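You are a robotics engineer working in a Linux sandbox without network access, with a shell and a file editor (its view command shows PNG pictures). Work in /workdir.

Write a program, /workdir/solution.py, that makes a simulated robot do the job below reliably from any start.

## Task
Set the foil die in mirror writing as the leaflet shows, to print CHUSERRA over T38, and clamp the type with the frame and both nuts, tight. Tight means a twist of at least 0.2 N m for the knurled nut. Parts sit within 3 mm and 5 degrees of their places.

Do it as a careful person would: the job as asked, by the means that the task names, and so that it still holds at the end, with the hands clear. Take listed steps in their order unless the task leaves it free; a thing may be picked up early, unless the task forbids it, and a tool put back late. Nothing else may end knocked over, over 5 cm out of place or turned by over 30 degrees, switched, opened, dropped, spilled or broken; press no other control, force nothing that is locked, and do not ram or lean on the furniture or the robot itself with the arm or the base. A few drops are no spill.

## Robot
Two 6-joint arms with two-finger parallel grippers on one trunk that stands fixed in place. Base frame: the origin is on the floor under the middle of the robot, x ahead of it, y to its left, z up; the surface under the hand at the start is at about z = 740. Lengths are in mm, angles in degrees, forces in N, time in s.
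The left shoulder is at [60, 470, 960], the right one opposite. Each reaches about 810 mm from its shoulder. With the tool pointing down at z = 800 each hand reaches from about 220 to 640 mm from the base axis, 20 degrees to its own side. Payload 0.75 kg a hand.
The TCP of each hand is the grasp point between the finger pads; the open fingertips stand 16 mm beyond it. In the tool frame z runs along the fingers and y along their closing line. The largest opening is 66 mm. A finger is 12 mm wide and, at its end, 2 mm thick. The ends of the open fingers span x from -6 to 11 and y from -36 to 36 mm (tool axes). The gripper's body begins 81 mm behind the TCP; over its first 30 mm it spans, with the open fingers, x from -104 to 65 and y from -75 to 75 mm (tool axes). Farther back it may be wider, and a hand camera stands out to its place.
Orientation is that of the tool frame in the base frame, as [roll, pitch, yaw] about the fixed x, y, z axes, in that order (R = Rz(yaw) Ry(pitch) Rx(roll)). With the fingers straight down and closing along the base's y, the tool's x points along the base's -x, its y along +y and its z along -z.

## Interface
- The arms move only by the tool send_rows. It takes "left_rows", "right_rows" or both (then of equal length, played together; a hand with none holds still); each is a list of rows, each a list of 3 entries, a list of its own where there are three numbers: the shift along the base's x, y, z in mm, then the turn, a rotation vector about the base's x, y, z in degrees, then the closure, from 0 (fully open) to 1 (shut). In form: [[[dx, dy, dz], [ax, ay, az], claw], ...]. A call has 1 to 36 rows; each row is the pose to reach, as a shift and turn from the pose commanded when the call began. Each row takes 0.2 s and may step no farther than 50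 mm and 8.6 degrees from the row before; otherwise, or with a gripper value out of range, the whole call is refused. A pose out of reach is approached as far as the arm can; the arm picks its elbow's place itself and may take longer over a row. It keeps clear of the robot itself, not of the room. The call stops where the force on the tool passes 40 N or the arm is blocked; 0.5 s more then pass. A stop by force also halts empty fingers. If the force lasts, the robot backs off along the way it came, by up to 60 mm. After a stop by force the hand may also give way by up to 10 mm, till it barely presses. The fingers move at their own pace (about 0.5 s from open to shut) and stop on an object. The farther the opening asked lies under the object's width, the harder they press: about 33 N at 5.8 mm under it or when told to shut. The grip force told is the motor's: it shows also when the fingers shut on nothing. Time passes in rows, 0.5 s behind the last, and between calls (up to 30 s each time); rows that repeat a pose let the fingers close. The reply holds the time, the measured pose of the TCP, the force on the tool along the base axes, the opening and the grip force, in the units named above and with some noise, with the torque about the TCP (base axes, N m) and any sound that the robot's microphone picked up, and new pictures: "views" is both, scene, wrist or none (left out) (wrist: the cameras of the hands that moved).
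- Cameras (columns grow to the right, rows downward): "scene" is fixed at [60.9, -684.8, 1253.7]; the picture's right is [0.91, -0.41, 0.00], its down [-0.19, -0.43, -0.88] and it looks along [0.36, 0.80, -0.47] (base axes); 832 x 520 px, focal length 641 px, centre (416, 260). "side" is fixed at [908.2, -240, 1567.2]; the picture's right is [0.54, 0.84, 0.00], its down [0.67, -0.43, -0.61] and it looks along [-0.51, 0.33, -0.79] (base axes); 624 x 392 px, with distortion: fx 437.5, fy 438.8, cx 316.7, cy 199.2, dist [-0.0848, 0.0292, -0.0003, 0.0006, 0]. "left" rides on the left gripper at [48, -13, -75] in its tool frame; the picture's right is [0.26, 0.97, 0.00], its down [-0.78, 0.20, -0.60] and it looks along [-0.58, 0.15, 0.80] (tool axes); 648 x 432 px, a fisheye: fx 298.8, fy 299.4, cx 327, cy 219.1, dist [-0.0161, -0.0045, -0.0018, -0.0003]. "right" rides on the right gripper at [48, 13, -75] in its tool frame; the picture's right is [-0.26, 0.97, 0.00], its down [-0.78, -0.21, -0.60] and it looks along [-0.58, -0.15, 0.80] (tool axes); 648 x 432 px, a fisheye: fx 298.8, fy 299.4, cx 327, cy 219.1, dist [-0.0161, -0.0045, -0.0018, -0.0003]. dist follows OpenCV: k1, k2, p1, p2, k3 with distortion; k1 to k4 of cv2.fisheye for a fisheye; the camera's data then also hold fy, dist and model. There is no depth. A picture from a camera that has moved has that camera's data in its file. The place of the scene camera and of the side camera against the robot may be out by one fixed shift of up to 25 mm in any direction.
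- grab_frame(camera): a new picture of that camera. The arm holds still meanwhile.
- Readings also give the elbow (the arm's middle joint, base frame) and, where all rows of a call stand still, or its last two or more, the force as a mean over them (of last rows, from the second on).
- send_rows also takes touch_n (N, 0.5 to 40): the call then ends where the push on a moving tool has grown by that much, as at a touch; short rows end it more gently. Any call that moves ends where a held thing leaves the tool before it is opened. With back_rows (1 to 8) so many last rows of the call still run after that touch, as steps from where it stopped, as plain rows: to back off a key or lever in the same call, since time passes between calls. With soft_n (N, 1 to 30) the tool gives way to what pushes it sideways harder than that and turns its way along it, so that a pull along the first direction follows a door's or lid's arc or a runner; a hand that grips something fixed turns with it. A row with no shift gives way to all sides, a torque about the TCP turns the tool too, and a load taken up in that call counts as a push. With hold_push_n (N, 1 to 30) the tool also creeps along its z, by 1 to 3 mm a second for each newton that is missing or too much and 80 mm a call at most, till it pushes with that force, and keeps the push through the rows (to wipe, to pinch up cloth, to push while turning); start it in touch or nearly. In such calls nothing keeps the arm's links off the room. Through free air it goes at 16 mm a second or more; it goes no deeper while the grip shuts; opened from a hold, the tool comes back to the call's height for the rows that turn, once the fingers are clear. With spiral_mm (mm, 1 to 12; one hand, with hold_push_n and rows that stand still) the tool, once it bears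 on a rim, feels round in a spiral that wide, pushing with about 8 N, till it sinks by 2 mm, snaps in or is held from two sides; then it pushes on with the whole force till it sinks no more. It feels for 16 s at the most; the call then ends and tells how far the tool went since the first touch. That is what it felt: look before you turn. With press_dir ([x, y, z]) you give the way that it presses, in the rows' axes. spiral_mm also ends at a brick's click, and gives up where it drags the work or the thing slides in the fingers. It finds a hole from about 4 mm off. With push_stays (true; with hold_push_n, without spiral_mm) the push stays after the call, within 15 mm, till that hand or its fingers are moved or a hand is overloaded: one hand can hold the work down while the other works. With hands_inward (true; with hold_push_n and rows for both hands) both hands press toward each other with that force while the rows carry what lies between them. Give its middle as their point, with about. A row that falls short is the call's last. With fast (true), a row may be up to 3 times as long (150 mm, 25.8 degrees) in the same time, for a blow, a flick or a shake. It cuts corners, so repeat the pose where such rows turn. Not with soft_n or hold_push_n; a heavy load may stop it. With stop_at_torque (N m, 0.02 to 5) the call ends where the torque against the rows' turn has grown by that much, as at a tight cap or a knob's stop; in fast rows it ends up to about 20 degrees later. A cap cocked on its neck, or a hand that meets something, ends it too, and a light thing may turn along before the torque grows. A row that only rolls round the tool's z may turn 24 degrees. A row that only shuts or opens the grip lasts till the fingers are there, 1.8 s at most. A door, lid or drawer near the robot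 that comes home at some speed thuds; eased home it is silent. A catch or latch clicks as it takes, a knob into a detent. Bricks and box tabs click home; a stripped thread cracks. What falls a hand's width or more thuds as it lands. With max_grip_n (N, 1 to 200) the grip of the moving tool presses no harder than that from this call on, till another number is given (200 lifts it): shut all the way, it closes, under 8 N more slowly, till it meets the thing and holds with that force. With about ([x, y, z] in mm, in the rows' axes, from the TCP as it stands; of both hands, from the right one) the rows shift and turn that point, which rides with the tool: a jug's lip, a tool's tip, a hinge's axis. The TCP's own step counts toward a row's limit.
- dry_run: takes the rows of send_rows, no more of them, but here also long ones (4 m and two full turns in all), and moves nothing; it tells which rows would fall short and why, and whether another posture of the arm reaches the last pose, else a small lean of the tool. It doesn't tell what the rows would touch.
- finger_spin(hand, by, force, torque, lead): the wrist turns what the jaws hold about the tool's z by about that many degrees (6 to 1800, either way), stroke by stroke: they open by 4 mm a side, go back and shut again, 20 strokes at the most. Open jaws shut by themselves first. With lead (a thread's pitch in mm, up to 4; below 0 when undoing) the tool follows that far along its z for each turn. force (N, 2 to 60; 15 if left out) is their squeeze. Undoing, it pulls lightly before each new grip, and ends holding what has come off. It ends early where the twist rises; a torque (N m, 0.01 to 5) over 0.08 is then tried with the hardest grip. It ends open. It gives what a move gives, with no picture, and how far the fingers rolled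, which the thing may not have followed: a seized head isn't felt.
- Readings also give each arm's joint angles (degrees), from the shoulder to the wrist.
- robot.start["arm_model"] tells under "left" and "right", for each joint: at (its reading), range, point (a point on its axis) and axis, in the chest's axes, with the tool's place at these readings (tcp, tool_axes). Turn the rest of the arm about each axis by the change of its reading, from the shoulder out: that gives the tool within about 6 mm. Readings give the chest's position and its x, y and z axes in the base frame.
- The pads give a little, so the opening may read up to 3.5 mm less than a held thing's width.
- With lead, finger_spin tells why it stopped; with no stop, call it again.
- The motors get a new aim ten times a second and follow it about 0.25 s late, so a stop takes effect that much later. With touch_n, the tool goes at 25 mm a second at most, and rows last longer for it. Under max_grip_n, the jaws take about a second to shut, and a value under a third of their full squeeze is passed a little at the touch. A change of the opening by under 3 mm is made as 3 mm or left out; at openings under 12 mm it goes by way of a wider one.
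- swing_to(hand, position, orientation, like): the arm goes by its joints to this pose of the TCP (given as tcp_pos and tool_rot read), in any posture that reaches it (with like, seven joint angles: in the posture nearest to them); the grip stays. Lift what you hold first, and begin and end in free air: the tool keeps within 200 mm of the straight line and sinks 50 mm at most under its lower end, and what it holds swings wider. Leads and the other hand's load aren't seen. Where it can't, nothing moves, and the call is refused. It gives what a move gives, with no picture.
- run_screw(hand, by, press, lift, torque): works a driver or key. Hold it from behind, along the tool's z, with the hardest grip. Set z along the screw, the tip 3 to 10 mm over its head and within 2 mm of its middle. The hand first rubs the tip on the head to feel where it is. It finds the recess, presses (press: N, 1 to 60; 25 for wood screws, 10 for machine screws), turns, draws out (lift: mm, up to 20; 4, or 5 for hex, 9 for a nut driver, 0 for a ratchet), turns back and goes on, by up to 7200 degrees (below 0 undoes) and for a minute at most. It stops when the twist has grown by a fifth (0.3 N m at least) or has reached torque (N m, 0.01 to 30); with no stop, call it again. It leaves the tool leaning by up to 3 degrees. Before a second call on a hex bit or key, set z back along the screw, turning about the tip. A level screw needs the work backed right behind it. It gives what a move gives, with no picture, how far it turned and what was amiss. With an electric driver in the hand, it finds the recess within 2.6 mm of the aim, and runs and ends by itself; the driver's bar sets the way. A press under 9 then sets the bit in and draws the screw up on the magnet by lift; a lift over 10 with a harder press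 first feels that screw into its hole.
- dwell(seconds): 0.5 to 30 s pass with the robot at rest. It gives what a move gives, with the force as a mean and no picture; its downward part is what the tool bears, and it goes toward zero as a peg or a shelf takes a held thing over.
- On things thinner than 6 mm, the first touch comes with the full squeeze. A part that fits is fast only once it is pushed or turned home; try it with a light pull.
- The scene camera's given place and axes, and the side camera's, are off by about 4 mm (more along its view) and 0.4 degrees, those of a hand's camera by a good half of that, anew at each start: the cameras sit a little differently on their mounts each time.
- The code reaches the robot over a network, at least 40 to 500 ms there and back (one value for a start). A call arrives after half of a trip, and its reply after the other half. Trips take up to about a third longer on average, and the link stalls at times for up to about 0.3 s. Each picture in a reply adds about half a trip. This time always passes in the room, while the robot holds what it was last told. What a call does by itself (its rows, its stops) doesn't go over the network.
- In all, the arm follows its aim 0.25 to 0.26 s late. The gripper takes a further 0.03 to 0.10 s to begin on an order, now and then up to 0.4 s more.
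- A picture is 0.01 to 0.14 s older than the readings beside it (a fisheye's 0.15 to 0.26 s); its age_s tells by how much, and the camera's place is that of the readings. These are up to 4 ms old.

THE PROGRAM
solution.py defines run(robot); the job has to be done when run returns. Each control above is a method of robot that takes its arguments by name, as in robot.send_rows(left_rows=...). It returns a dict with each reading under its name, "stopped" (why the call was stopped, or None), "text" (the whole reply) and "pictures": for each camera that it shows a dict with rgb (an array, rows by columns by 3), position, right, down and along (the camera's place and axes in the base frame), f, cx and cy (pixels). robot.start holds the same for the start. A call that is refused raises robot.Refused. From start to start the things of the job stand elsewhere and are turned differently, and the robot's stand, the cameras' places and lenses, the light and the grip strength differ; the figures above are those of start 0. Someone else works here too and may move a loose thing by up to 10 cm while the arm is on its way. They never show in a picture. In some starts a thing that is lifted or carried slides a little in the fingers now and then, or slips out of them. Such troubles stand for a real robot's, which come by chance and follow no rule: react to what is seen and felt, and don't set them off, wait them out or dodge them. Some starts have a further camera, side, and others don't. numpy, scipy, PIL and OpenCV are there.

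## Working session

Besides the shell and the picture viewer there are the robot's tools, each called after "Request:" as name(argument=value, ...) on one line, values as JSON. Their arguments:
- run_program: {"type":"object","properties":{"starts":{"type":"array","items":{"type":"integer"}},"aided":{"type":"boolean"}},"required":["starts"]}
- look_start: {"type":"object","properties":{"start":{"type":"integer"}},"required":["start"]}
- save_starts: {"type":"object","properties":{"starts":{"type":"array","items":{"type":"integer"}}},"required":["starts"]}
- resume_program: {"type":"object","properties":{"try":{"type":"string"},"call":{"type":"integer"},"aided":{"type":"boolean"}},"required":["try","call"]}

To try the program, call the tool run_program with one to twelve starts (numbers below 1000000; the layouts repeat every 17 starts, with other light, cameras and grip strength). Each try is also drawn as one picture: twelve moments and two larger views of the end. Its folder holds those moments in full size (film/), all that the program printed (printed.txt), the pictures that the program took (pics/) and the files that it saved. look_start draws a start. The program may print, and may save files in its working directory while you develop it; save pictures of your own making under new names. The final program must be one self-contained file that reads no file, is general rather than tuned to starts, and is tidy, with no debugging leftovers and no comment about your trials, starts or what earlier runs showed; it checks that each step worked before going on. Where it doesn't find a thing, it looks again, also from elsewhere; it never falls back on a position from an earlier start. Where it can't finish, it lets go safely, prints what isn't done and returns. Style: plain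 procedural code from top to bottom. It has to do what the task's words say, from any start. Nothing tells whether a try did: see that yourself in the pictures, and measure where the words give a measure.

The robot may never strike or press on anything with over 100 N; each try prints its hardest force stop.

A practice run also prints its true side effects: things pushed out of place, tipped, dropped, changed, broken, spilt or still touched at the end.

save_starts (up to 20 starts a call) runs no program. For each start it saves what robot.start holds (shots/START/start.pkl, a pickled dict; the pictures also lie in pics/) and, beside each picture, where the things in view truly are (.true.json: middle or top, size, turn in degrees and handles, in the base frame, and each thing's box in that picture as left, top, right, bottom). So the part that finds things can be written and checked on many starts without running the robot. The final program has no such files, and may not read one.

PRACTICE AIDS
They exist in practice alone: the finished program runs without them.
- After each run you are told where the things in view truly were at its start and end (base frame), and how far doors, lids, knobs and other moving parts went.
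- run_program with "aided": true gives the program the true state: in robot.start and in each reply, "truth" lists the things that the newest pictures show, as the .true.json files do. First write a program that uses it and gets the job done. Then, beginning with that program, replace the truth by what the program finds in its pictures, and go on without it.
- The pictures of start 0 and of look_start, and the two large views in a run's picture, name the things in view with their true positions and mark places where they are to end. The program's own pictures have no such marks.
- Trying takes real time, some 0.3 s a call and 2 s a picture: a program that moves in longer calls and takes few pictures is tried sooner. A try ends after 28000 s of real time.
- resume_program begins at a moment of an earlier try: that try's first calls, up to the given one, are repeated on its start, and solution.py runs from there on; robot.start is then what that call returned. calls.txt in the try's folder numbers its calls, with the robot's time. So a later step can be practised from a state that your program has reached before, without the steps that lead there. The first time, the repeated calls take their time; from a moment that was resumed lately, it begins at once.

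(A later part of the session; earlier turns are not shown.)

```bash
cd /workdir; cat p/55_find.py p/60_calibrate.py
```

```text
# ---------------------------------------------------------------- finding the things

LEVEL = [0.01, 0.01, 6, 3, 3, 0.01]
FREE = [5, 5, 6, 3, 3, 2]


def place(thing):
    """The middle of a thing."""
    return thing.pose[:3, 3] + thing.pose[:3, 2] * {"type": 13, "nut": 5}.get(thing.kind, 0)


def near(thing, distance):
    return [other for other in S.things if other is not thing and norm(place(other) - place(thing)) < distance]


def of_kind(*kinds):
    return [thing for thing in S.things if thing.kind in kinds]


def ground(points):
    """The height of the table, mat or plate under some points."""
    height = np.full(points.shape[:-1], TABLE)
    for thing in [S.mat] + of_kind("holder", "frame"):
        corner = thing.shape.points.max(0) - [1.5, 1.5, 0]
        within = (np.abs(apply(inverse(thing.pose), points)[..., :2]) < corner[:2]).all(-1)
        height = np.where(within, np.maximum(height, thing.pose[2, 3] + corner[2]), height)
    return height


def rested(poses, points):
    """The poses raised or lowered until the lowest of some points is on the ground."""
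    points = apply(poses, points)
    return shift(0, 0, (ground(points) - points[..., 2]).max(-1)) @ poses


def top_view(views, channel, height, step):
    """The mean of a channel over all views, on a level grid round the mat; also the grid and how well it is seen."""
    x, y = np.meshgrid(np.arange(-220, 220, step), np.arange(-460, 460, step))
    points = apply(S.mat.pose, np.dstack([x, y, np.full(x.shape, height - MAT)]))
    total, weights = 0, 1e-6
    for view in views:
        spots, sight = project(view, points), view.pose[:3, 3] - points
        weight = sample(view.clear, spots) * unit(sight)[..., 2] ** 2 * np.minimum(230 / norm(sight), 1) ** 2
        total, weights = total + weight * sample(getattr(view, channel), spots), weights + weight
    return np.float32(total / weights), points, weights


def views_of(views, spot, count, blockers=()):
    """The nearest views that show the surroundings of a spot."""
    corners = spot + np.stack(grid([-11, 11], [-11, 11], [-4, 9]), 1)
    shown = []
    for view in views:
        eye = view.pose[:3, 3]
        free = sample(view.clear, project(view, corners)) > 0.99
        for blocker in blockers:
            free &= ~hidden(eye, corners, blocker)
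        if free.sum() >= 6 and norm(eye - spot) < 340:
            shown.append(view)
    return sorted(shown, key=lambda view: norm(view.pose[:3, 3] - spot))[:count]


def refit(thing, views, spread, reaches=(5, 3, 2, 2), **options):
    """Moves a thing onto its edges in the views. Tells the share of its edge points that agree."""
    motion, share = fit(views, [thing], spread, reaches, [other for other in near(thing, 130) if other.kind != "mat"], **options)
    thing.pose = motion @ thing.pose
    return share


def find_plate(views, kind):
    """The holder or the frame, or None: the best of several steel patches of its size, judged by its edges."""
    shape = HOLDER_SHAPE if kind == "holder" else FRAME_SHAPE
    length, width, top = shape.points.max(0)
    steel, points, weights = top_view(views, "steel", MAT + top, 3)
    steel *= np.minimum(weights * 3, 1).astype(np.float32) * (ground(points) <= MAT)
    x, y = np.meshgrid(*[np.arange(-36, 37) * 3] * 2)
    candidates = []
    for yaw in range(0, 180, 4):
        along, across = np.abs(np.moveaxis(np.dstack([x, y]) @ turn(Z, yaw)[:2, :2], -1, 0))
        pattern = np.where((along < length) & (across < width), 1, np.where((along < length + 12) & (across < width + 12), -0.8, 0))
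        pattern[(kind == "frame") & (along < 60) & (np.abs(across - ROW_Y) < 9)] = 0
        match = cv2.filter2D(steel, -1, np.float32(pattern), borderType=cv2.BORDER_CONSTANT)
        candidates.append((match.max(), yaw, points.reshape(-1, 3)[match.argmax()]))
    tried, found = [], []
    for _, yaw, spot in sorted(candidates, key=lambda candidate: -candidate[0]):
        if len(tried) < 3 and all(norm(spot - other) > 25 for other in tried):
            tried.append(spot)
            shown = views_of(views, spot, 4)
            for end in (0, 180) if shown else ():
                plate = Record(kind=kind, shape=shape, glyph=None, seat=None, pose=shift(*spot[:2], MAT) @ turn(Z, yaw + end + heading(S.mat.pose)))
                refit(plate, shown, LEVEL if kind == "holder" else FREE, (14, 10, 7, 5))
                found.append((refit(plate, shown, LEVEL if kind == "holder" else FREE), plate))
    share, plate = max(found, key=lambda entry: entry[0], default=(0, None))
    return plate if share > 0.4 else None


def mark_solids(view):
    """Rates each pixel from -1 to 1 as part of a type or nut: it is brass, or it hides the mat. Black and white say little."""
    rows, columns = np.indices(view.brass.shape)[:, 1::3, 1::3]
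    floor, low, high = (ground(at_height(view, np.dstack([columns, rows]), height)) for height in (MAT, MAT + 10, MAT + HOLDER_TOP))
    mat = cv2.erode(np.uint8((floor == MAT) & (low <= MAT) & (high <= MAT)), np.ones((3, 3)))
    mat = cv2.resize(mat, view.brass.shape[::-1], interpolation=cv2.INTER_NEAREST) > 0
    unsure = np.where(view.bright < 75, 0, np.where(view.bright > 235, -0.4, -1))
    off_mat = cv2.morphologyEx(np.float32(np.maximum(view.brass, unsure)), cv2.MORPH_CLOSE, cv2.getStructuringElement(cv2.MORPH_ELLIPSE, (9, 9)))
    view.solid = np.float32(np.where(mat, np.maximum(view.brass, np.clip((-view.blue - 0.26) / 0.1, -1, 1)), off_mat) * view.clear)


def brass_covered(views, kind, poses):
    """For each pose, the area of brass that a type or nut would cover in the views, less the area of anything else."""
    points, normals = apply(poses, SKINS[kind][:, :3]), SKINS[kind][:, 3:] @ np.swapaxes(poses[..., :3, :3], -1, -2)
    covered = whole = 0
    for view in views:
        area = np.maximum(np.sum(normals * unit(view.pose[:3, 3] - poses[..., None, :3, 3]), -1), 0)
        covered, whole = covered + np.sum(area * sample(view.solid, project(view, points)), -1), whole + area.sum(-1)
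    return covered / len(views), covered / whole


def find_body(views, spot):
    """The type or nut, standing, lying or leaning on the mat's edge, whose outline fits the brass at a spot best."""
    local = apply(inverse(S.mat.pose), spot[None])[0]
    beyond = np.abs(local[:2]) - MAT_SIZE / 2
    outward = S.mat.pose[:3, beyond.argmax()] * np.sign(local[beyond.argmax()])
    leaning = nudged(np.eye(4), np.r_[np.cross([0, 0, 1], outward) * 28, 0, 0, 0])
    yaws = turn(Z, np.arange(0, 360, 20))
    postures = [("type", yaws[:9], 0), ("type", yaws @ turn(Y, 90), 0), ("type", yaws @ turn(X, 102.5), 0), ("nut", yaws[:1], 0)]
    if abs(beyond.max() - 4) < 22:
        postures += [("type", leaning @ yaws[:9], 1), ("nut", leaning[None], 1)]
    chance, found = np.random.default_rng(0), []
    for kind, turns, tipped in postures:
        shape = TYPE_SHAPES[None] if kind == "type" else NUT_SHAPE
        middle = shift(0, 0, 13 if kind == "type" else 5)
        x, y = grid(np.arange(-9, 10, 4.5), np.arange(-9, 10, 4.5))
        poses = (shift(spot[0] + x, spot[1] + y, spot[2])[:, None] @ turns).reshape(-1, 4, 4)
        for size in (1, 0.7, 0.5, 0.3, 0):
            trials = rested(poses @ inverse(middle), shape.points[::3])
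            areas, shares = brass_covered(views, kind, trials)
            order = np.argsort(-areas)
            poses = np.repeat(poses[order[:6]], 20, 0)
            steps = chance.normal(0, size, (len(poses), 5)) * [6 * tipped, 6 * tipped, 9, 2, 2] * (np.arange(len(poses)) % 20 > 0)[:, None]
            poses[:, :3, :3] = Rotation.from_rotvec(steps[:, :3], degrees=True).as_matrix() @ poses[:, :3, :3]
            poses[:, :2, 3] += steps[:, 3:]
        body = Record(kind=kind, shape=shape, pose=trials[order[0]], glyph=None, seat=None, examined=False, tipped=tipped, cover=shares[order[0]])
        found.append((areas[order[0]], body))
    found = sorted(found, key=lambda entry: -entry[0])
    rivals = [(area / 1000 + settle(body, views) - 0.04 * body.tipped, body) for area, body in found if area > 0.8 * found[0][0]]
    return max(rivals, key=lambda entry: entry[0])[1] if rivals and found[0][1].cover > 0.45 else None


def levelled(pose, height):
    return shift(pose[0, 3], pose[1, 3], height) @ turn(Z, heading(pose))


def settle(body, views):
    """Refines the pose of a type or nut that stands or lies still. The mat's edge tips it clearly or not at all."""
    if body.tipped and lean(body.pose) < 15:
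        body.tipped, body.pose = False, levelled(body.pose, ground(place(body)[None])[0])
    return refit(body, views[:3], FREE if body.tipped else [0.01, 0.01, 8, 3, 3, 0.2], (4, 3, 2, 2), pivot=place(body))


def match_face(body, views, glyphs):
    """The glyph that a type's face shows best: how well, by how much better than the next, which, and the type's pose."""
    x, y = np.meshgrid(np.arange(-47.5, 48) / 4, -np.arange(-47.5, 48) / 4)
    scores = {}
    for yaw in (-8, -6, -4, -2, 0, 2, 4, 6, 8):
        pose = body.pose @ turn(Z, yaw)
        points = apply(pose, np.dstack([x, y, np.full(x.shape, TYPE_HEIGHT)]))
        face = np.mean([sample(view.rgb, project(view, points))[..., :2] for view in views], (0, 3)).astype(np.float32)
        for glyph in glyphs:
            for flip in (0, 2):
                _, score, _, (column, row) = cv2.minMaxLoc(cv2.matchTemplate(face, np.rot90(GLYPHS[glyph], flip).copy(), cv2.TM_CCOEFF_NORMED))
                if score > scores.get((glyph, flip), [-1])[0]:
                    height, width = GLYPHS[glyph].shape
                    scores[glyph, flip] = score, pose @ shift((column + width / 2) / 4 - 12, 12 - (row + height / 2) / 4, 0) @ turn(Z, 90 * flip)
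    (glyph, _), (score, pose) = max(scores.items(), key=lambda entry: entry[1][0])
    return score, score - max([entry[0] for (other, _), entry in scores.items() if other != glyph], default=0), glyph, pose


def read_face(body, views):
    """Names a type by its face, if the views show that clearly."""
    top = apply(body.pose, np.array([[0, 0, TYPE_HEIGHT]]))[0]
    clarity = lambda view: unit(view.pose[:3, 3] - top) @ body.pose[:3, 2] / norm(view.pose[:3, 3] - top)
    facing = [view for view in views_of(views, top - [0, 0, 3], 9) if unit(view.pose[:3, 3] - top) @ body.pose[:3, 2] > 0.55]
    readings = [match_face(body, [view], WIDTHS) for view in sorted(facing, key=clarity)[-2:]]
    score, lead, glyph, pose = max(readings, key=lambda reading: reading[0], default=(0, 0, None, None))
    if score > 0.8 and lead > 0.03:
        body.glyph, body.shape, body.pose = glyph, TYPE_SHAPES[glyph], pose


def brass_spots(views):
    """Places where all views agree that there is brass, the clearest first."""
    spots, fixtures = [], chart_heights(fixed_solids())
    for height in (TABLE + 7, MAT + 7, MAT + 20):
        brass, points, weights = top_view(views, "solid", height, 2)
        brass = np.minimum(brass, top_view(views, "brass", height, 2)[0] + 0.9)
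        brass = cv2.GaussianBlur(brass * (weights > 0.1) - np.float32(weights <= 0.1), (0, 0), 2)
        peaks = (brass == cv2.dilate(brass, np.ones((9, 9)))) & (brass > 0.3) & (ground(points) < height) & (mapped(fixtures, points) < height)
        spots += zip(brass[peaks], points[peaks])
    return [spot for _, spot in sorted(spots, key=lambda entry: -entry[0])]


def explained(spot, views):
    """Whether the brass seen at a spot belongs to things that are known."""
    bodies = of_kind("type", "nut")
    behind = [any(norm(np.cross(place(body) - spot, unit(view.pose[:3, 3] - spot))) < 15 for body in bodies) for view in views]
    return all(behind) or any(norm((place(body) - spot)[:2]) < 17 for body in bodies)


def find_bodies(views, wanted=lambda spot: True):
    """Adds the types and nuts that the views show and that are not yet known, and gives them."""
    count = len(S.things)
    for view in views:
        mark_solids(view)
    for spot in filter(wanted, brass_spots(views)):
        shown = views_of(views, spot, 4, of_kind("holder") if ground(spot[None])[0] <= MAT else ())
        body = None if not shown or explained(spot, shown) else find_body(shown, spot)
        if body and not [other for other in near(body, 13) if other.kind in ("type", "nut")]:
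            if body.kind == "type":
                read_face(body, views)
                settle(body, shown)
            S.things.append(body)
    return S.things[count:]


# ---------------------------------------------------------------- the mat and the arms' errors

# The ways in which an arm may be off, each at its likely size: six joints, the shoulder's place, two tilts of the camera.
ERROR_MODES = np.diag([0.35, 0.25, 0.3, 2.5, 1.5, 2.5, 2, 1.6, 1.6, 0.15, 0.15])
ERROR_MODES[3, 0], ERROR_MODES[4, 6] = -0.75, 5.5
FINGER_EDGES = np.array([[(6.5, 0.2, 16.4), (-1.9, 0.2, 16.4)], [(8, 3.2, 16.4), (16.3, 19.7, -24)], [(-1.9, 0.2, 16.4), (-20.8, 5.4, -37)]])


def find_mat_roughly(views):
    """The place of the rectangle that covers the most blue and the least else."""
    x, y = np.meshgrid(np.arange(100, 900, 8.0), np.arange(-640, 640, 8.0), indexing="ij")
    votes = np.zeros(x.shape, np.float32)
    for view in views:
        points = np.dstack([x, y, np.full(x.shape, MAT)])
        blue = np.where((view.blue > -0.13) & (view.bright > 30), 1, -0.6).astype(np.float32)
        votes += sample(blue * view.clear, project(view, points)) * unit(view.pose[:3, 3] - points)[..., 2] ** 2
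    best = cv2.boxFilter(votes, -1, tuple((MAT_SIZE[::-1] / 8).astype(int)), borderType=cv2.BORDER_CONSTANT).argmax()
    return shift(x.flat[best], y.flat[best], MAT)


def mat_rim(view):
    """Sight lines, in the camera's axes, to points where the blue mat meets something brighter."""
    mask = cv2.morphologyEx(((view.blue > -0.16) & (view.bright > 15)).astype(np.uint8), cv2.MORPH_OPEN, np.ones((5, 5)))
    spots, normals = [np.zeros((0, 2))], [np.zeros((0, 2))]
    for contour in cv2.findContours(mask, cv2.RETR_EXTERNAL, cv2.CHAIN_APPROX_NONE)[0]:
        if cv2.contourArea(contour) > 1500:
            chain = contour[:, 0].astype(float)
            along = unit(np.roll(chain, -4, 0) - np.roll(chain, 4, 0))
            spots.append(chain[::5])
            normals.append(along[::5, ::-1] * [-1, 1])
    spots, normals = np.concatenate(spots), np.concatenate(normals)
    steps = np.arange(-3, 5.1, 0.5)
    across = spots[:, None] + normals[:, None] * steps[:, None]
    light = sample(view.light, across) @ [0.3, 0.6, 0.1]
    good = ((sample(view.clear, across).min(1) > 0.99) & (light[:, -1] > 2.5 * light[:, 0])
            & (sample(view.blue, across[:, 0]) > -0.1) & (sample(view.blue, across[:, -1]) < -0.28))
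    share = np.clip((light - light[:, :1]) / np.maximum(light[:, -1:] - light[:, :1], 1), 0, 1)
    offset = steps[-1] + 0.25 - share.sum(1) * 0.5
    return rays(view, (spots + normals * offset[:, None])[good]) @ view.pose[:3, :3]


def rim_misses(camera, sights, mat):
    """By how many milliradians the sight lines miss the mat's outline."""
    local = inverse(mat) @ camera
    ray = np.einsum("...ij,...j->...i", local[..., :3, :3], sights)
    drop = np.maximum(-ray[:, 2], 0.15)
    misses = []
    for height in (0, TABLE - MAT):
        spot = local[..., :2, 3] + ray[:, :2] * ((local[..., 2, 3] - height) / drop)[:, None]
        misses.append((np.abs(spot) - MAT_SIZE / 2).max(1))
    return np.minimum(*misses) * 1000 * drop**1.5 / local[..., 2, 3]


def set_errors(values):
    for arm, own in zip(S.arms, values.reshape(2, -1) @ ERROR_MODES):
        arm.error = own[:9]
        arm.mount = nudged(shift(0, 0, 16), np.r_[own[9:], 0, 0, 0, 0]) @ shift(0, 0, -16) @ arm.plain_mount


def cameras(views):
    return np.concatenate([true_pose(arm, np.array([view.q for view in views if view.arm is arm])) @ arm.mount for arm in S.arms])


def calibrate_roughly(views):
    """Finds the mat's pose and the arms' errors from the mat's rim. The views come sorted by arm."""
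    start, rims = S.mat.pose, [mat_rim(view) for view in views]

    def misses(values, scale):
        S.mat.pose = start @ shift(values[0], values[1], 0) @ turn(Z, values[2])
        set_errors(values[3:])
        miss = rim_misses(np.repeat(cameras(views), [len(rim) for rim in rims], 0), np.concatenate(rims), S.mat.pose) / scale
        return np.r_[np.sign(miss) * np.sqrt(np.log1p(miss**2)) / 2, values[2] / 3, values[3:]]

    values = np.zeros(3 + 2 * len(ERROR_MODES))
    for scale in (60, 20, 8, 4):
        values = least_squares(misses, values, args=(scale,), x_scale="jac", max_nfev=12).x
    misses(values, 1)
    S.errors = values[3:]


def calibrate(views, things):
    """Refines the arms' errors together with the places of the things that the views show."""
    count = len(S.errors)
    for reach in (4, 3, 2, 2):
        trials = []
        for values in S.errors + np.r_[np.eye(count) / 100, np.zeros((1, count))]:
            set_errors(values)
            trials.append(cameras(views))
        effects = np.array([difference(trial, trials[-1]) * 100 for trial in trials[:-1]])
        normal = np.diag(np.r_[np.ones(count), np.full(3 * len(things), 0.02)])
        pull = np.r_[-S.errors, np.zeros(3 * len(things))]
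        for view, pose, effect in zip(views, trials[-1], effects.swapaxes(0, 1)):
            view.pose, rows = pose, []
            for index, thing in enumerate(things):
                points, misses, slopes, weights = edge_misses(view, thing, near(thing, 120), reach)
                row = np.zeros((len(points), len(pull) + 2))
                row[:, :count] = -np.c_[np.radians(np.cross(points - pose[:3, 3], slopes)), slopes] @ effect.T
                row[:, count + 3 * index:][:, :3] = np.c_[np.radians(np.cross(points - thing.pose[:3, 3], slopes))[:, 2], slopes[:, :2]]
                row[:, -2:] = np.c_[misses, weights / (1 + (misses * 3 / reach) ** 2) / reach**2]
                rows.append(row)
            slopes, misses, trust = np.split(np.concatenate(rows), [-2, -1], 1)
            normal += slopes.T @ (slopes * trust)
            pull += (slopes * trust * misses).sum(0)
        step = np.linalg.solve(normal, pull)
        S.errors = S.errors + step[:count]
        for thing, (spin, x, y) in zip(things, step[count:].reshape(-1, 3)):
            thing.pose = nudged(thing.pose, np.array([0, 0, spin, x, y, 0]))
    set_errors(S.errors)
    for view, pose in zip(views, cameras(views)):
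        view.pose = pose


def fit_mount(arm, views):
    """Finds how the camera sits on the hand, from the open fingers' outline in the mean of many pictures."""
    view = Record(**vars(views[0]))
    view.pose, view.clear = arm.mount, np.ones_like(view.clear)
    view.light = np.mean([np.sqrt(one.light) for one in views], 0) ** 2
    shape = new_shape(on_both_fingers(FINGER_EDGES, WIDEST), [], 1.5)
    spots = project(view, shape.points)
    normals = unit(project(view, shape.points + shape.along) - spots)[:, ::-1] * [-2, 2]
    shifts = np.stack(grid(*[np.arange(-9, 9.1)] * 3), 1)
    spots, shade = project(view, shape.points + shifts[:, None]), np.sqrt(view.light.mean(-1))
    best = np.abs(sample(shade, spots + normals) - sample(shade, spots - normals)).sum(1).argmax()
    fingers = Record(shape=shape, pose=shift(*shifts[best]))
    motion, _ = fit([view], [fingers], [0.1, 0.1, 0.1, 2, 2, 2], (4, 2, 2), pivot=arm.mount[:3, 3])
    arm.mount = arm.plain_mount = inverse(motion @ fingers.pose) @ arm.mount
```

```bash
cd /workdir; cat p/62_room.py p/65_plan.py p/70_look.py
```

```text
# ---------------------------------------------------------------- keeping clear of things

CELL = 1.5
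# Room left for the brush, the sandals and the leaflet behind the mat: middle, yaw, half length and width, height.
BEHIND_MAT = [(179, -48, -82, 75, 24, 42), (189, -308, -87, 128, 45, 78), (330, -330, 0, 90, 170, 80), (400, 30, 0, 142, 200, 250)]
ROBOT_MOUNT = [(190, -700, 700, 852), (175, 350, 590, 1000), (175, -590, -350, 1000)]  # front edge, sides, top
FINGER_POINTS = np.array([(x, y, z) for z in (16.4, 13, 9, 4, -2, -10) for y in (1.8 - 0.1 * z, 9.7 - 0.41 * z)
                          for x in np.linspace(0.355 * z - 7.7, 9.8 - 0.2 * z, 3 if z > 5 else 4)])
KNUCKLE_POINTS = np.array([(x, 9.7 - 0.41 * z, z) for z in (-20, -34, -50) for x in (0.355 * z - 7.7, 0, 9.8 - 0.3 * z)])
BODY_POINTS = np.array([(x, y, z) for x, across, z in ((65, 22, -78), (45, 30, -72), (22, 75, -81), (-22, 75, -81), (-50, 22, -81),
                                                       (-75, 22, -83), (-104, 22, -90), (-90, 22, -125), (50, 30, -130),
                                                       (-30, 30, -165), (30, 30, -165), (-30, 30, -215), (30, 30, -215))
                        for y in np.linspace(-across, across, across // 9 + 1)])


def corners(thing):
    """The eight corners of each box of a thing."""
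    return apply(thing.pose, thing.shape.boxes[:, np.stack(grid([0, 1], [0, 1], [0, 1]), 1), [0, 1, 2]])


def cells(points):
    return (points[..., :2] + [0, 750]) / CELL


def mapped(chart, points):
    column, row = np.moveaxis(np.rint(cells(points)).astype(int), -1, 0)
    return chart[np.clip(row, 0, len(chart) - 1), np.clip(column, 0, chart.shape[1] - 1)]


def chart_heights(solids):
    heights = np.full((1000, 660), TABLE, np.float32)
    for solid in sorted(solids, key=lambda solid: solid[:, 2].max()):
        cv2.fillConvexPoly(heights, cv2.convexHull(np.int32(cells(solid) * 8)), solid[:, 2].max(), shift=3)
    return heights


def fixed_solids():
    """The tops of the robot's mount and of the things behind the mat."""
    return [rectangle(*size)[:, 0] for size in ROBOT_MOUNT] + [
        apply(S.mat.pose @ shift(x, y, TABLE - MAT) @ turn(Z, yaw), rectangle(length, -width, width, height)[:, 0])
        for x, y, yaw, length, width, height in BEHIND_MAT]


def room_without(*things):
    """Charts of the heights of all other things, widened by three margins, and of the distance from them on the mat."""
    solids = [solid for thing in [S.mat] + S.things if not any(thing is other for other in things) for solid in corners(thing)]
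    heights = chart_heights(solids + fixed_solids())
    tight, roomy, wide = (cv2.dilate(heights, cv2.getStructuringElement(cv2.MORPH_ELLIPSE, (size, size))) for size in (3, 7, 15))
    free = (np.abs(heights - MAT) < 1) & (chart_heights(S.reserved) == TABLE)
    return Record(tight=tight, roomy=roomy, wide=wide, gap=cv2.distanceTransform(np.uint8(free), cv2.DIST_L2, 5) * CELL)


def headroom(chart, tools, points):
    """How far the lowest of some points of the hand stays above what is under it."""
    points = apply(tools, points)
    return (points[..., 2] - mapped(chart, points)).min(-1)


def spread(points, widths):
    """Points of a finger on both fingers, for jaws of any array of openings."""
    both = np.concatenate([points, points * [1, -1, 1]])
    return both + np.sign(both * [0, 1, 0]) * np.asarray(widths)[..., None, None] / 2


def effort(arm, tools, widths, room):
    """How awkward tool poses are for an arm; infinite where it cannot get there or the hand would hit something."""
    tilt, span = 180 - lean(tools), norm(wrist(arm, tools) - arm.error[6:])
    cost = np.where((tilt < 56) & (span < REACH), (tilt / 30) ** 2 + (np.maximum(span - 550, 0) / 30) ** 2, np.inf)
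    which = np.isfinite(cost)
    _, shoulder, elbow, roll, pitch, spin = np.abs(joints_for(arm, tools[which]).T)
    usable = (shoulder < 66) & (elbow < 160) & (roll < 100) & (pitch > 20) & (pitch < 116) & (spin < 163)
    cost[which] += np.where(usable, (spin / 170) ** 4 + np.maximum(35 - pitch, 0) / 15, np.inf)
    which = np.isfinite(cost)
    tools, widths = tools[which], np.broadcast_to(widths, cost.shape)[which]
    fingers, knuckles = spread(FINGER_POINTS, widths), spread(KNUCKLE_POINTS, widths)
    tight, roomy, wide = np.inf, headroom(room.roomy, tools, fingers), np.inf
    for way_in in (tools, tools @ shift(0, 0, -18)):
        tight = np.minimum(tight, headroom(room.tight, way_in, fingers))
        wide = np.min(np.broadcast_arrays(wide, headroom(room.wide, way_in, BODY_POINTS), headroom(room.roomy, way_in, knuckles)), 0)
    cost[which] += np.where((tight > 0.7) & (wide > 5), np.clip(2.5 - tight, 0, 2) / 2 + (roomy < 0.7) + np.maximum(15 - wide, 0) / 10, np.inf)
    return cost


def clearance(arm, tools, room):
    """How far the hand and its load stay above everything."""
    points = [spread(FINGER_POINTS, opening(arm)), spread(KNUCKLE_POINTS, opening(arm)), BODY_POINTS]
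    if arm.load:
        points.append(apply(arm.hold, arm.load.shape.points[::5]))
    return headroom(room.wide, tools, np.concatenate(points))


def raised(arm, pose, height):
    return within_reach(arm, shift(0, 0, max(height - pose[2, 3], 0)) @ pose, REACH + 8)


def travel(arm, pose, **options):
    """Goes up, across at the lowest height that is clear, and down to a tool pose. The other arm first makes way."""
    for other in S.arms:
        if other is not arm:
            park(other)
    room = room_without(arm.load)
    for height in MAT + np.array([85, 110, 140, 180]):
        start, end = raised(arm, arm.goal, height), raised(arm, pose, height)
        across = sweep(arm, start, end)
        if clearance(arm, true_pose(arm, across), room).min() > 14:
            break
    up = [line(arm, arm.goal, start, 12)] if arm.goal[2, 3] < height - 1 else []
    down = [line(arm, end, pose, 12)] if pose[2, 3] < height - 1 else []
    arm.parked = False
    follow(arm, np.concatenate(up + [across] + down), **options)


def parking_pose(arm):
    return shift(330, 450 * arm.side, 950) @ DOWN


def park(arm):
    if not arm.parked:
        travel(arm, parking_pose(arm))
        arm.parked = True


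# ---------------------------------------------------------------- choosing grips and places

PAD = np.array([2.3, 0, 14])  # where the finger pads touch, in the tool frame
PLAY = 10.0  # how much wider than a thing the jaws open
REGRIP = 3.0  # the cost of setting a thing down on its way
# Ways to come at a grip when room or reach is short: turned against the faces, or with less play; and their costs.
MAKESHIFTS = [(np.eye(4), PLAY, 0), (np.eye(4), 6, 1.5)] + [
    (shift(*PAD) @ turn(axis, angle) @ shift(*-PAD), PLAY + 2, 2.5) for axis, angle in ((Z, 20), (Z, -20), (X, 15), (X, -15))]
UPRIGHT = np.eye(4)[None]
ROCKING = np.r_[UPRIGHT, turn(X, np.array([-22, -11, 11, 22])), turn(Y, np.array([-7, 7]))]  # a type let go so comes upright
LYING = np.r_[turn(Y, np.array([-90, 90])), turn(X, np.array([-102.5, 102.5]))]


def grips_on(thing):
    """All ways to hold a thing: the tool's poses in the thing's frame, the widths gripped and the costs."""
    if thing.kind == "type":
        ways = [(yaw, 19, 16, 100) for yaw in (0, 180)] + [(yaw, 15, WIDTHS.get(thing.glyph, 14), 140) for yaw in (90, 270)]
    elif thing.kind == "nut":
        ways = [(yaw, 5, 25, 40) for yaw in range(0, 360, 30)]
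    else:
        ways = [(yaw, 4.2, width, 40) for yaw in (0, 180) for width in (60, 18.4)]
    grips = [(shift(0, 0, height) @ turn(Z, yaw) @ DOWN @ turn(Y, tilt) @ shift(*-PAD - [0, 0, back]), width, back / 4)
             for yaw, height, width, most in ways for tilt in range(-most, most + 1, 10) for back in (0, 2)]
    return [np.array(column) for column in zip(*grips)]


def efforts(tools, widths, room):
    """The effort of tool poses for the left arm and, behind those along the last axis, for the right arm."""
    return np.concatenate([effort(arm, tools, np.minimum(widths, WIDEST), room) for arm in S.arms], -1)


def free_places(thing, postures, step, room):
    """Poses of a thing on free parts of the mat, and their costs."""
    x, y, yaw = grid(np.arange(-96, 97, step), np.arange(-288, 289, step), np.arange(0, 360, 30))
    postures = shift(0, 0, -apply(postures, thing.shape.points)[..., 2].min(1)) @ postures
    poses = ((S.mat.pose @ shift(x, y, 0) @ turn(Z, yaw))[:, None] @ postures).reshape(-1, 4, 4)
    gap = mapped(room.gap, apply(poses, thing.shape.points[::7])).min(1)
    cost = np.maximum(25 - gap, 0) / 12 + norm(poses[:, :3, 3] - place(thing)) / 500 + lean(poses) % 90 / 12
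    return poses[gap > 9], cost[gap > 9]


def standing(thing):
    return lean(thing.pose) < 8


def seat_efforts(seat, grips, widths, room):
    """The effort of putting a part into its seat with each arm and grip."""
    cost = efforts(S.holder.pose @ seat.ways[:, :, None] @ grips, widths + PLAY, room).mean(1).min(0)
    return np.where(np.tile((widths == seat.width) & (lean(grips) > 179 - seat.tilt), 2), cost, np.inf)


def plan_move(thing, seat):
    """The next move on the easiest way of a thing into its seat or, with no seat, to a free place, upright; or None."""
    room = room_without(thing)
    grips, widths, extra = grips_on(thing)
    picks = np.array([efforts(thing.pose @ grips @ twist, widths + play, room) + np.tile(extra + cost * (1 + 9 * (widths > 30)), 2)
                      for twist, play, cost in MAKESHIFTS])
    pick, extra = picks.min(0), np.tile(extra, 2)
    if seat:
        places, left = np.zeros((0, 4, 4)), np.zeros(0)
        finish = seat_efforts(seat, grips, widths, room)
    else:
        places, left = free_places(thing, UPRIGHT, 24, room) if lean(thing.pose) < 45 else free_places(thing, ROCKING, 48, room)
        finish = np.min(efforts(places[:, None] @ grips, widths + PLAY, room) + left[:, None], 0, initial=np.inf)
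    to_go = finish
    if (pick + finish).min() > REGRIP + 2:
        stops, costs = free_places(thing, UPRIGHT, 24, room) if seat or lean(thing.pose) < 45 else free_places(thing, LYING, 48, room)
        holding = efforts(stops[:, None] @ grips, widths + PLAY, room)
        for _ in range(2):
            onward = costs + REGRIP + (holding + extra + to_go).min(1)
            to_go = np.minimum(finish, np.min(holding + onward[:, None], 0, initial=np.inf))
        places, left = np.r_[places, stops], np.r_[left, onward]
    best = (pick + to_go).argmin()
    if np.isinf(pick + to_go)[best]:
        return None
    twist, play, _ = MAKESHIFTS[picks[:, best].argmin()]
    arm, index = divmod(best, len(grips))
    return Record(arm=S.arms[arm], grip=grips[index], twist=twist, width=widths[index], jaws=min(widths[index] + play, WIDEST),
                  seat=seat if finish[best] <= to_go[best] else None, places=places, left=left)


def best_place(arm, plan):
    """Of the planned places, the one that suits the way in which the thing now lies in the fingers."""
    room = room_without(arm.load)
    crowded = mapped(room.gap, apply(plan.places, arm.load.shape.points[::7])).min(1) < 9
    for grip in (inverse(arm.hold), plan.grip):
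        cost = effort(arm, plan.places @ grip, min(plan.width + PLAY, WIDEST), room) + plan.left + np.where(crowded, np.inf, 0)
        if np.isfinite(cost).any():
            return plan.places[cost.argmin()]
    return None


# ---------------------------------------------------------------- looking around

# Tool poses for the survey, in the mat's frame and for the left arm: place, yaw, tilt.
SURVEY = [(-70, 270, 200, 0, 0), (-30, 260, 130, 0, 30), (-20, 130, 135, -20, -25), (30, 200, 130, 45, 30), (30, 260, 130, 45, 30),
          (-30, 200, 130, 90, 30), (-30, 80, 130, 90, 30), (30, 20, 130, 90, 30), (30, 140, 130, -135, 30),
          (-30, 260, 130, -135, 30), (30, 260, 130, -90, 30), (0, 290, 135, -90, 10)]


def look(arm, pose, margin=3):
    travel(arm, pose, views="wrist")
    return new_view(arm, margin)


def survey(margin=3):
    """Views of the whole mat and the table round it, first with the left arm, then with the right."""
    views = []
    for arm in S.arms:
        set_jaws(arm, WIDEST)
        for x, y, z, yaw, tilt in SURVEY:
            pose = within_reach(arm, S.mat.pose @ shift(x, y * arm.side, z) @ turn(Z, yaw * arm.side) @ DOWN @ turn(Y, tilt), 565)
            if np.isfinite(effort(arm, pose[None], WIDEST, room_without())[0]):
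                views.append(look(arm, pose, margin))
    return views


def get_bearings():
    """Finds the mat, and from it the errors of the arms and cameras. Gives the views of the survey."""
    views = []
    for arm in S.arms:
        arm.mount = inverse(tool_pose(arm)) @ given_pose(S.reply["pictures"][arm.name])
        views.append(new_view(arm, 10))
    for arm in S.arms:
        anchor(arm, parking_pose(arm))
    for arm in S.arms:
        follow(arm, sweep(arm, arm.goal, shift(380, 200 * arm.side, 1000) @ DOWN @ turn(Y, 10)), views="wrist")
        views.append(new_view(arm, 10))
        follow(arm, sweep(arm, arm.goal, parking_pose(arm)))
    S.mat = Record(kind="mat", shape=MAT_SHAPE, pose=find_mat_roughly(views))
    views = sorted(views + survey(10), key=lambda view: -view.arm.side)
    for arm in S.arms:
        park(arm)
        fit_mount(arm, [view for view in views if view.arm is arm])
    for view, pose in zip(views, cameras(views)):
        view.pose = pose
        view.clear = clear_of_fingers(view, 4)
    aims = [joints_for(arm, arm.goal) for arm in S.arms]
    calibrate_roughly(views)
    calibrate(views, [S.mat])
    for arm, q in zip(S.arms, aims):
        arm.goal = true_pose(arm, q)
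    return views


def close_views(spot, count):
    """Views of a spot from near by and from different sides, by the arm that gets there best."""
    yaw, tilt, back = grid(np.arange(0, 360, 20), [-35, -20, 0, 15, 30], [75, 115])
    poses = shift(*spot) @ turn(Z, yaw) @ DOWN @ turn(Y, tilt) @ shift(-12, 0, -back)
    costs = efforts(poses, WIDEST, room_without()).reshape(2, -1) + ((tilt - 20) / 25) ** 2 + (back - 75) / 15
    arm, cost = S.arms[costs.min(1).argmin()], costs[costs.min(1).argmin()]
    eyes, views = (poses @ arm.mount)[:, :3, 3], []
    while len(views) < count and np.isfinite(cost).any():
        best = cost.argmin()
        views.append(look(arm, poses[best]))
        cost = cost + 12 * np.exp(-(norm(eyes - eyes[best]) / 60) ** 2)
    return views


def forget(*things):
    S.things = [thing for thing in S.things if not any(thing is other for other in things)]


def loose(*kinds):
    return [thing for thing in of_kind(*kinds) if not thing.seat]


def around(spot, distance):
    return lambda other: norm((other - spot)[:2]) < distance


def examine(spot):
    """Finds out anew, from close views, which types and nuts there are at a spot. Tells whether there are any."""
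    views = close_views(spot, 3)
    forget(*[body for body in loose("type", "nut") if around(spot, 20)(place(body))])
    found = find_bodies(views, around(spot, 35)) if views else []
    for body in found:
        body.examined = True
    return bool(found)


def clear_up(views, wanted=lambda spot: True):
    """Finds the types and nuts in some views, then takes a close look at all that stays doubtful. Tells if there were any."""
    count = len(S.things)
    doubtful = [place(body) for body in find_bodies(views, wanted) if not standing(body) or body.kind == "type" and not body.glyph]
    for spot in filter(wanted, brass_spots(views)):
        if not explained(spot, views_of(views, spot, 4)) and not any(map(around(spot, 30), doubtful)):
            doubtful.append(spot)
    for spot in sorted(doubtful, key=lambda spot: spot[1])[:10]:
        examine(spot)
    return len(S.things) > count


def search(spot):
    """Looks over the table from near by, beginning round a spot, until a type or nut turns up that was not known."""
    x, y = grid([-120, 0, 120], np.arange(-360, 361, 120))
    places = apply(S.mat.pose, np.c_[x, y, np.full(len(x), 10)])
    for centre in [spot, *sorted(places, key=lambda other: norm(other - spot))]:
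        if clear_up(close_views(centre + 40 * UP, 2), around(centre, 130)):
            return True
    return False
```

```bash
cd /workdir; cat p/75_handle.py p/80_holder.py p/82_seat.py p/90_job.py
```

```text
# ---------------------------------------------------------------- taking things up and setting them down

def overlook(arm, tool):
    """A pose back from a tool pose, from which the camera sees its place and in which the hand is clear."""
    pose = tool @ shift(-8, 0, -45)
    return raised(arm, pose, pose[2, 3] + max(8 - clearance(arm, pose, room_without(arm.load)), 0))


def still_there(thing, view):
    """Brings a thing's pose up to date from a close view. Tells whether the view shows it."""
    if thing.kind == "frame":
        spread = LEVEL if lean(thing.pose) < 3 else FREE
        return refit(thing, [view], spread, (9, 6, 4, 3, 2, 2)) > 0.35
    if thing.glyph and lean(thing.pose) < 45:
        score, _, glyph, pose = match_face(thing, [view], WIDTHS)
        if score < 0.7 or glyph != thing.glyph:
            return False
        thing.pose = pose
    elif thing.kind == "nut":
        refit(thing, [view], FREE if thing.tipped else LEVEL, (10, 7, 5))
    settle(thing, [view])
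    mark_solids(view)
    return brass_covered([view], thing.kind, thing.pose[None])[1][0] > 0.4


def find_again(thing):
    """Looks for a thing that is not where it was thought to be."""
    spot = place(thing)
    forget(thing)
    if thing.kind == "frame":
        find_plates()
    elif not examine(spot):
        search(np.r_[spot[:2], MAT + 10])


def pick(thing, plan):
    """Takes a thing up as planned. Tells whether it did; if not, it has learnt something that calls for a new plan."""
    arm, expected = plan.arm, thing.pose
    set_jaws(arm, plan.jaws)
    view = look(arm, overlook(arm, thing.pose @ plan.grip @ plan.twist))
    if not still_there(thing, view):
        find_again(thing)
        return False
    change = difference(thing.pose, expected)
    if norm(change[:3]) > 10 or norm(change[3:]) > 5 or clear_up([view], around(place(thing), 45)):
        return False
    tool = thing.pose @ plan.grip @ plan.twist
    land(arm, tool @ shift(0, 0, -20), 0.9, tool[:3, 2])
    move(arm, tool, pace=3)
    x, _, z = (inverse(tool_pose(arm)) @ tool)[:3, 3]
    if abs(set_jaws(arm, 0) + 0.9 - plan.width) > 2.8:
        let_go(arm, plan.jaws)
        find_again(thing)
        return False
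    arm.load, arm.hold, arm.width = thing, shift(x, 0, z) @ inverse(plan.grip), opening(arm)
    move(arm, shift(0, 0, 30) @ arm.goal)
    return True


def holding(arm):
    return arm.load is not None and abs(opening(arm) - arm.width) < 3


def see_load(arm, view):
    """Finds how the load lies in the fingers, where it may have slid or swung."""
    thing, tool = arm.load, tool_pose(arm)
    if not holding(arm):
        raise Mishap("the load is lost")
    trials = []
    for x, z, swing in [(0, 0, 0), (3, 0, 0), (-3, 0, 0), (0, 3, 0), (0, 6, 0), (0, 0, 12), (0, 0, -12)]:
        thing.pose = tool @ shift(*PAD + [x, 0, z]) @ turn(Y, swing) @ shift(*-PAD) @ arm.hold
        share = refit(thing, [view], [1, 5, 1, 2, 0.4, 2], (7, 5, 3, 2, 2), axes=tool, pivot=apply(tool, PAD[None])[0])
        trials.append((share - 0.03 * bool(trials), thing.pose))
    thing.pose = max(trials, key=lambda trial: trial[0])[1]
    arm.hold = inverse(tool) @ thing.pose


def let_go(arm, jaws):
    """Opens the fingers and draws them back. Gives a view of what they have left."""
    set_jaws(arm, jaws)
    arm.load, tool = None, tool_pose(arm)
    move(arm, tool @ shift(0, 0, -22), overlook(arm, tool), pace=5, views="wrist")
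    return new_view(arm)


def put_down(arm, plan):
    """Sets the load down on a free place of the mat."""
    thing = arm.load
    for _ in range(4):
        target = best_place(arm, plan)
        if target is None:
            raise Unfinished("no free place to set a part down")
        view = look(arm, overlook(arm, target @ inverse(arm.hold)))
        see_load(arm, view)
        if not find_bodies([view], around(target[:3, 3], 110 if thing.kind == "frame" else 35)):
            break
    tool = target @ inverse(arm.hold)
    move(arm, shift(0, 0, 10) @ tool, pace=5)
    move(arm, shift(0, 0, -3) @ tool, pace=2)
    thing.pose, thing.tipped = placed(target, (tool_pose(arm) @ arm.hold)[:3, 3]), False
    thing.pose = levelled(thing.pose, MAT) if lean(target) < 45 else rested(thing.pose[None], thing.shape.points)[0]
    view = let_go(arm, min(arm.width + PLAY + 2, WIDEST))
    if thing.kind == "type" and standing(thing):
        read_face(thing, [view])
    if not still_there(thing, view) or thing.kind == "type" and standing(thing) and not thing.glyph:
        find_again(thing)


def recover():
    """After a mishap: lifts the hands clear, sets down what they still hold and looks for what they have lost."""
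    for arm in S.arms:
        thing = arm.load
        if thing and not holding(arm):
            thing.pose, arm.load = tool_pose(arm) @ arm.hold, None
        if arm.astray or thing:
            if not arm.load:
                set_jaws(arm, min(opening(arm) + PLAY, WIDEST))
            move(arm, raised(arm, arm.goal, max(MAT + 85, arm.goal[2, 3] + 10)))
            anchor(arm, arm.goal)
        if arm.load:
            places, left = free_places(thing, np.r_[UPRIGHT, LYING] if thing.kind == "type" else UPRIGHT, 24, room_without(thing))
            put_down(arm, Record(places=places, left=left + lean(places) / 10, grip=inverse(arm.hold), width=arm.width))
        elif thing:
            thing.pose[2, 3] = MAT
            find_again(thing)


# ---------------------------------------------------------------- the holder

STUDS = np.array([(STUD_X, 0, 31), (-STUD_X, 0, 31)])
SPARES = ("6", "B", "O")


def find_plates(views=None):
    """Finds the holder and the frame, where they are not known; looks again if need be."""
    for _ in range(2):
        views = views or survey()
        for kind in ("holder", "frame"):
            plate = None if of_kind(kind) else find_plate(views, kind)
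            S.things += [plate] if plate else []
        if of_kind("holder") and of_kind("frame"):
            S.holder = of_kind("holder")[0]
            return
        views = None
    raise Unfinished("the holder or the frame was not found")


def seated():
    return [thing for thing in S.things if thing.seat]


def set_holder(pose):
    """Gives the holder another pose, together with all that sits in it."""
    for thing in seated():
        thing.pose = pose @ inverse(S.holder.pose) @ thing.pose
    S.holder.pose = pose


def see_holder(view, spot):
    """Finds the holder's pose as this arm has to reckon with it near a spot."""
    set_holder(levelled(S.holder.pose, MAT))
    others = [thing for thing in S.things if thing.seat or thing is view.arm.load or thing.kind != "holder" and around(spot, 130)(place(thing))]
    motion, share = fit([view], [S.holder], [0.2, 0.2, 2, 3, 3, 1.5], (9, 6, 4, 2.5, 2, 2), others, pivot=spot)
    if share < 0.3:
        raise Mishap("the holder is not where it was")
    set_holder(motion @ S.holder.pose)


def stud_reach(poses):
    """How far the nearer arm has to reach to stand upright over the worse of the two studs."""
    wrists = apply(poses, STUDS) + (HAND - PAD[2]) * UP
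    return np.min([norm(wrists - arm.shoulder - arm.error[6:]) for arm in S.arms], 0).max(-1)


def way_of_holder(targets):
    """Poses that the holder passes on its way to some targets."""
    step = difference(targets, S.holder.pose)
    return np.stack([shift(*(step[:, 3:] * share).T) @ S.holder.pose @ turn(Z, step[:, 2] * share) for share in (0.25, 0.5, 0.75, 1)], 1)


def gap_to_holder(thing, ways):
    points = apply(inverse(ways), apply(thing.pose, thing.shape.points[::9]))
    return norm(np.maximum(np.abs(points[..., :2]) - HOLDER_SHAPE.points.max(0)[:2], 0)).min((1, 2))


def holder_target():
    """The nearest place on the mat where the arms reach both studs, with the least in the way."""
    x, y, yaw = grid(np.arange(-200, 21, 10), np.arange(-120, 121, 10), np.arange(-20, 21, 10))
    poses = shift(x, y, 0) @ levelled(S.holder.pose, MAT) @ turn(Z, yaw)
    on_mat = (np.abs(apply(inverse(S.mat.pose) @ poses, HOLDER_SHAPE.boxes.reshape(-1, 3))[..., :2]) < MAT_SIZE / 2 - 8).all((1, 2))
    poses = poses[on_mat & (stud_reach(poses) < REACH - 14)]
    if not len(poses):
        raise Unfinished("no place where the holder is in reach")
    cost = norm(apply(poses, STUDS) - apply(S.holder.pose, STUDS)).mean(1)
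    for thing in loose("type", "nut", "frame"):
        gap = gap_to_holder(thing, way_of_holder(poses))
        cost += np.maximum(30 - gap, 0) * 20 if thing.glyph in SPARES else 25 * (gap < 16)
    return poses[cost.argmin()]


def drag(end, step):
    """Slides one end of the holder over the mat by its stud."""
    stud = apply(S.holder.pose, STUDS)[end]
    yaw, tilt = grid(np.arange(0, 360, 15), np.arange(-45, 46, 5))
    grips = turn(Z, yaw) @ DOWN @ turn(Y, tilt) @ shift(*-PAD)
    cost = efforts(shift(*stud) @ grips, 22, room_without()) + efforts(shift(*stud + 1.4 * step) @ grips, 22, room_without(S.holder))
    if np.isinf(cost.min()):
        raise Unfinished("the holder's studs are out of reach")
    arm, grip = S.arms[cost.argmin() // len(grips)], grips[cost.argmin() % len(grips)]
    set_jaws(arm, 22)
    view = look(arm, overlook(arm, shift(*stud) @ grip))
    see_holder(view, stud)
    if clear_up([view], around(stud + step, 110)):
        return
    stud = apply(S.holder.pose, STUDS)[end]
    tool = shift(*stud) @ grip
    land(arm, tool @ shift(0, 0, -18), 1.0, tool[:3, 2])
    move(arm, tool, pace=3)
    if abs(set_jaws(arm, 0) - 7.5) < 2:
        for _ in range(3):
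            missing = (tool[:3, 3] + step - tool_pose(arm)[:3, 3]) * [1, 1, 0]
            if norm(missing) > 4:
                move(arm, shift(*missing) @ arm.goal)
        move(arm, tool_pose(arm))
    moved = (tool_pose(arm)[:3, 3] - tool[:3, 3]) * [1, 1, 0]
    view = let_go(arm, 22)
    start, trials = shift(*moved) @ levelled(S.holder.pose, MAT), []
    for angle in np.arange(-20, 21, 4):
        S.holder.pose = start @ shift(*STUDS[end]) @ turn(Z, angle) @ shift(*-STUDS[end])
        trials.append((refit(S.holder, [view], LEVEL, (9, 6, 4, 2, 2)), S.holder.pose))
    S.holder.pose = max(trials, key=lambda trial: trial[0])[1]


def bring_holder_nearer(target):
    """One step of walking the holder to a target, stud by stud, after clearing its way. Tells whether it is there."""
    steps = (apply(target, STUDS) - apply(S.holder.pose, STUDS)) * [1, 1, 0]
    if stud_reach(S.holder.pose) < REACH - 8:
        return True
    way = way_of_holder(target[None])
    S.reserved = list(apply(way[0], rectangle(102, -52, 52, HOLDER_TOP)[:, 0]))
    in_the_way = [thing for thing in loose("type", "nut", "frame") if thing.glyph not in SPARES and gap_to_holder(thing, way)[0] < 16]
    if in_the_way:
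        advance(in_the_way[0], None)
    else:
        end = norm(steps).argmax()
        drag(end, unit(steps[end]) * min(norm(steps[end]), 30))
    S.reserved = []
    return False


# ---------------------------------------------------------------- setting the type

ROLL = 7.0  # a type goes in leaning by this much, so that one edge of its foot finds the pocket's wall


def rolled(seat, along, inside, height):
    """A leaning type's pose in the holder, by its low edge: along the row, inside the wall and above the rim."""
    return (seat.pose @ shift(along, seat.wall * (12.6 - inside), HOLDER_TOP - POCKET_FLOOR + height)
            @ turn(X, -seat.wall * ROLL) @ shift(0, -seat.wall * 12, 0))


def type_seats():
    """The places of the types in the holder. Mirror writing runs against the holder's x."""
    seats = []
    for text, row in (("CHUSERRA", ROW_Y), ("T38", -ROW_Y)):
        edge = sum(WIDTHS[glyph] + 0.6 for glyph in text) / 2
        for index, glyph in enumerate(text):
            seat = Record(kind="type", name="type " + glyph, glyph=glyph, width=16, tilt=30, put=seat_type,
                          pose=shift(edge - 0.3 - WIDTHS[glyph] / 2, row, POCKET_FLOOR), wall=1 if S.holder.pose[0, 1] < 0 else -1,
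                          snug=min(0.4 + 0.6 * index, 1.3), last=index == len(text) - 1)
            seat.ways = np.array([[rolled(seat, -5, 2, 0), seat.pose]])
            seats.append(seat)
            edge -= WIDTHS[glyph] + 0.6
    return seats


def in_holder(arm):
    """The load's pose in the holder's frame."""
    return inverse(S.holder.pose) @ tool_pose(arm) @ arm.hold


def tool_for(arm, pose):
    """The tool pose that gives the load a pose in the holder's frame."""
    return S.holder.pose @ pose @ inverse(arm.hold)


def aim_at(arm, pose):
    """Takes the load over a pose in the holder, and looks how both lie."""
    view = look(arm, overlook(arm, tool_for(arm, pose)))
    see_load(arm, view)
    see_holder(view, (S.holder.pose @ pose)[:3, 3])


def seat_type(arm, seat):
    """Dips the held type's low edge into the pocket, draws it to the wall, rights it and slides it up to its neighbour.

    The last type of a row has no room to slide in the pocket, so it slides up just above the rim.
    """
    thing, along_row = arm.load, S.holder.pose[:3, 0]
    aim_at(arm, rolled(seat, -9, 2.2, 0))
    land(arm, tool_for(arm, rolled(seat, -9, 2.2, 26)), 0.8)
    entry = seat.snug if seat.last else -9
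    move(arm, tool_for(arm, rolled(seat, -9, 2.2, 3)), pace=3)
    if seat.last:
        land(arm, tool_for(arm, rolled(seat, entry, 2.2, 3)), 0.9, along_row, 0)
    move(arm, *(tool_for(arm, rolled(seat, entry, inside, height)) for inside, height in ((2.2, -5), (-2.5, -5), (-2, -8))), pace=1.5)
    move(arm, tool_for(arm, seat.pose @ shift(entry, 0, -1.5)), pace=1.5)
    if in_holder(arm)[2, 3] > POCKET_FLOOR + 3:
        move(arm, tool_for(arm, rolled(seat, -9, 2.2, 26)))
        return False
    for beyond in () if seat.last else (1.2, 2.5, 4):
        move(arm, tool_for(arm, seat.pose @ shift(entry, 0, 1)), tool_for(arm, seat.pose @ shift(seat.snug + beyond, 0, 1)), pace=1.5)
        if in_holder(arm)[0, 3] > seat.pose[0, 3] + seat.snug - 1.6:
            break
    thing.pose, thing.seat = S.holder.pose @ shift(in_holder(arm)[0, 3], *seat.pose[1:3, 3]), seat
    check_types(let_go(arm, 26), [thing])
    return True


def check_types(view, things):
    """Measures where seated types stand. One that does not stand in its pocket counts as loose again."""
    see_holder(view, place(things[0]))
    for thing in things:
        score, _, _, pose = match_face(thing, [view], [thing.glyph])
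        x, y, _ = (inverse(S.holder.pose @ thing.seat.pose) @ pose)[:3, 3]
        if score > 0.7 and abs(y) < 1.8 and abs(x) < 6:
            thing.pose = S.holder.pose @ thing.seat.pose @ shift(x, 0, 0)
        else:
            thing.seat = None
            find_again(thing)


# ---------------------------------------------------------------- the job

def advance(thing, seat):
    """Moves a thing once: into its seat if it can, else to a better place; or first clears a neighbour out of its way."""
    plan = plan_move(thing, seat if lean(thing.pose) < 45 else None)
    for neighbour in [] if plan else sorted(near(thing, 70), key=lambda other: norm(place(other) - place(thing))):
        if not plan and neighbour.kind != "holder" and not neighbour.seat and neighbour.glyph not in SPARES:
            thing, plan = neighbour, plan_move(neighbour, None)
    if not plan:
        raise Unfinished("a part cannot be gripped")
    if pick(thing, plan):
        if not plan.seat:
            put_down(plan.arm, plan)
        elif not any(seat.put(plan.arm, seat) for _ in range(4)):
            raise Mishap("the part does not go in")


def fill(seat):
    """One step towards having the right part in a seat. Tells whether it is there."""
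    if any(thing.seat is seat for thing in S.things):
        return True
    spot = (S.holder.pose @ seat.pose)[:3, 3]
    matching = [thing for thing in loose(seat.kind) if thing.glyph == seat.glyph]
    unread = [thing for thing in loose("type") if not thing.glyph and seat.kind == "type"]
    if matching:
        advance(min(matching, key=lambda thing: norm(place(thing) - spot)), seat)
    elif any(not thing.examined for thing in unread):
        examine(place(next(thing for thing in unread if not thing.examined)))
    elif any(not standing(thing) for thing in unread):
        advance(next(thing for thing in unread if not standing(thing)), None)
    elif not search(spot):
        forget(*unread)
    return False


def persist(what, step, *arguments):
    """Repeats a step until it tells that all is done, getting over mishaps on the way."""
    troubled = False
    for _ in range(24):
        try:
            if troubled:
                recover()
                troubled = False
            if step(*arguments):
                return
        except Mishap:
            troubled = True
    raise Unfinished(what)


def do_job():
    views = get_bearings()
    find_plates(views)
    clear_up(views)
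    if stud_reach(S.holder.pose) > REACH - 8:
        persist("bringing the holder within reach", bring_holder_nearer, holder_target())
    for seat in type_seats():
        persist("setting " + seat.name, fill, seat)


def run(robot):
    S.robot, S.reply, S.things, S.reserved = robot, robot.start, [], []
    S.arms = [Record(name=name, side=side, shoulder=np.array([60.0, 470 * side, 960]), error=np.zeros(9), bias=np.zeros((2, 6)),
                     direction=np.ones(6), closure=0.0, mat_colour=(0, 0), load=None, parked=True, astray=False)
              for name, side in (("left", 1), ("right", -1))]
    try:
        do_job()
    except (Unfinished, Mishap, robot.Refused) as trouble:
        print("Not done:", trouble)
    for arm in S.arms:
        park(arm)
```

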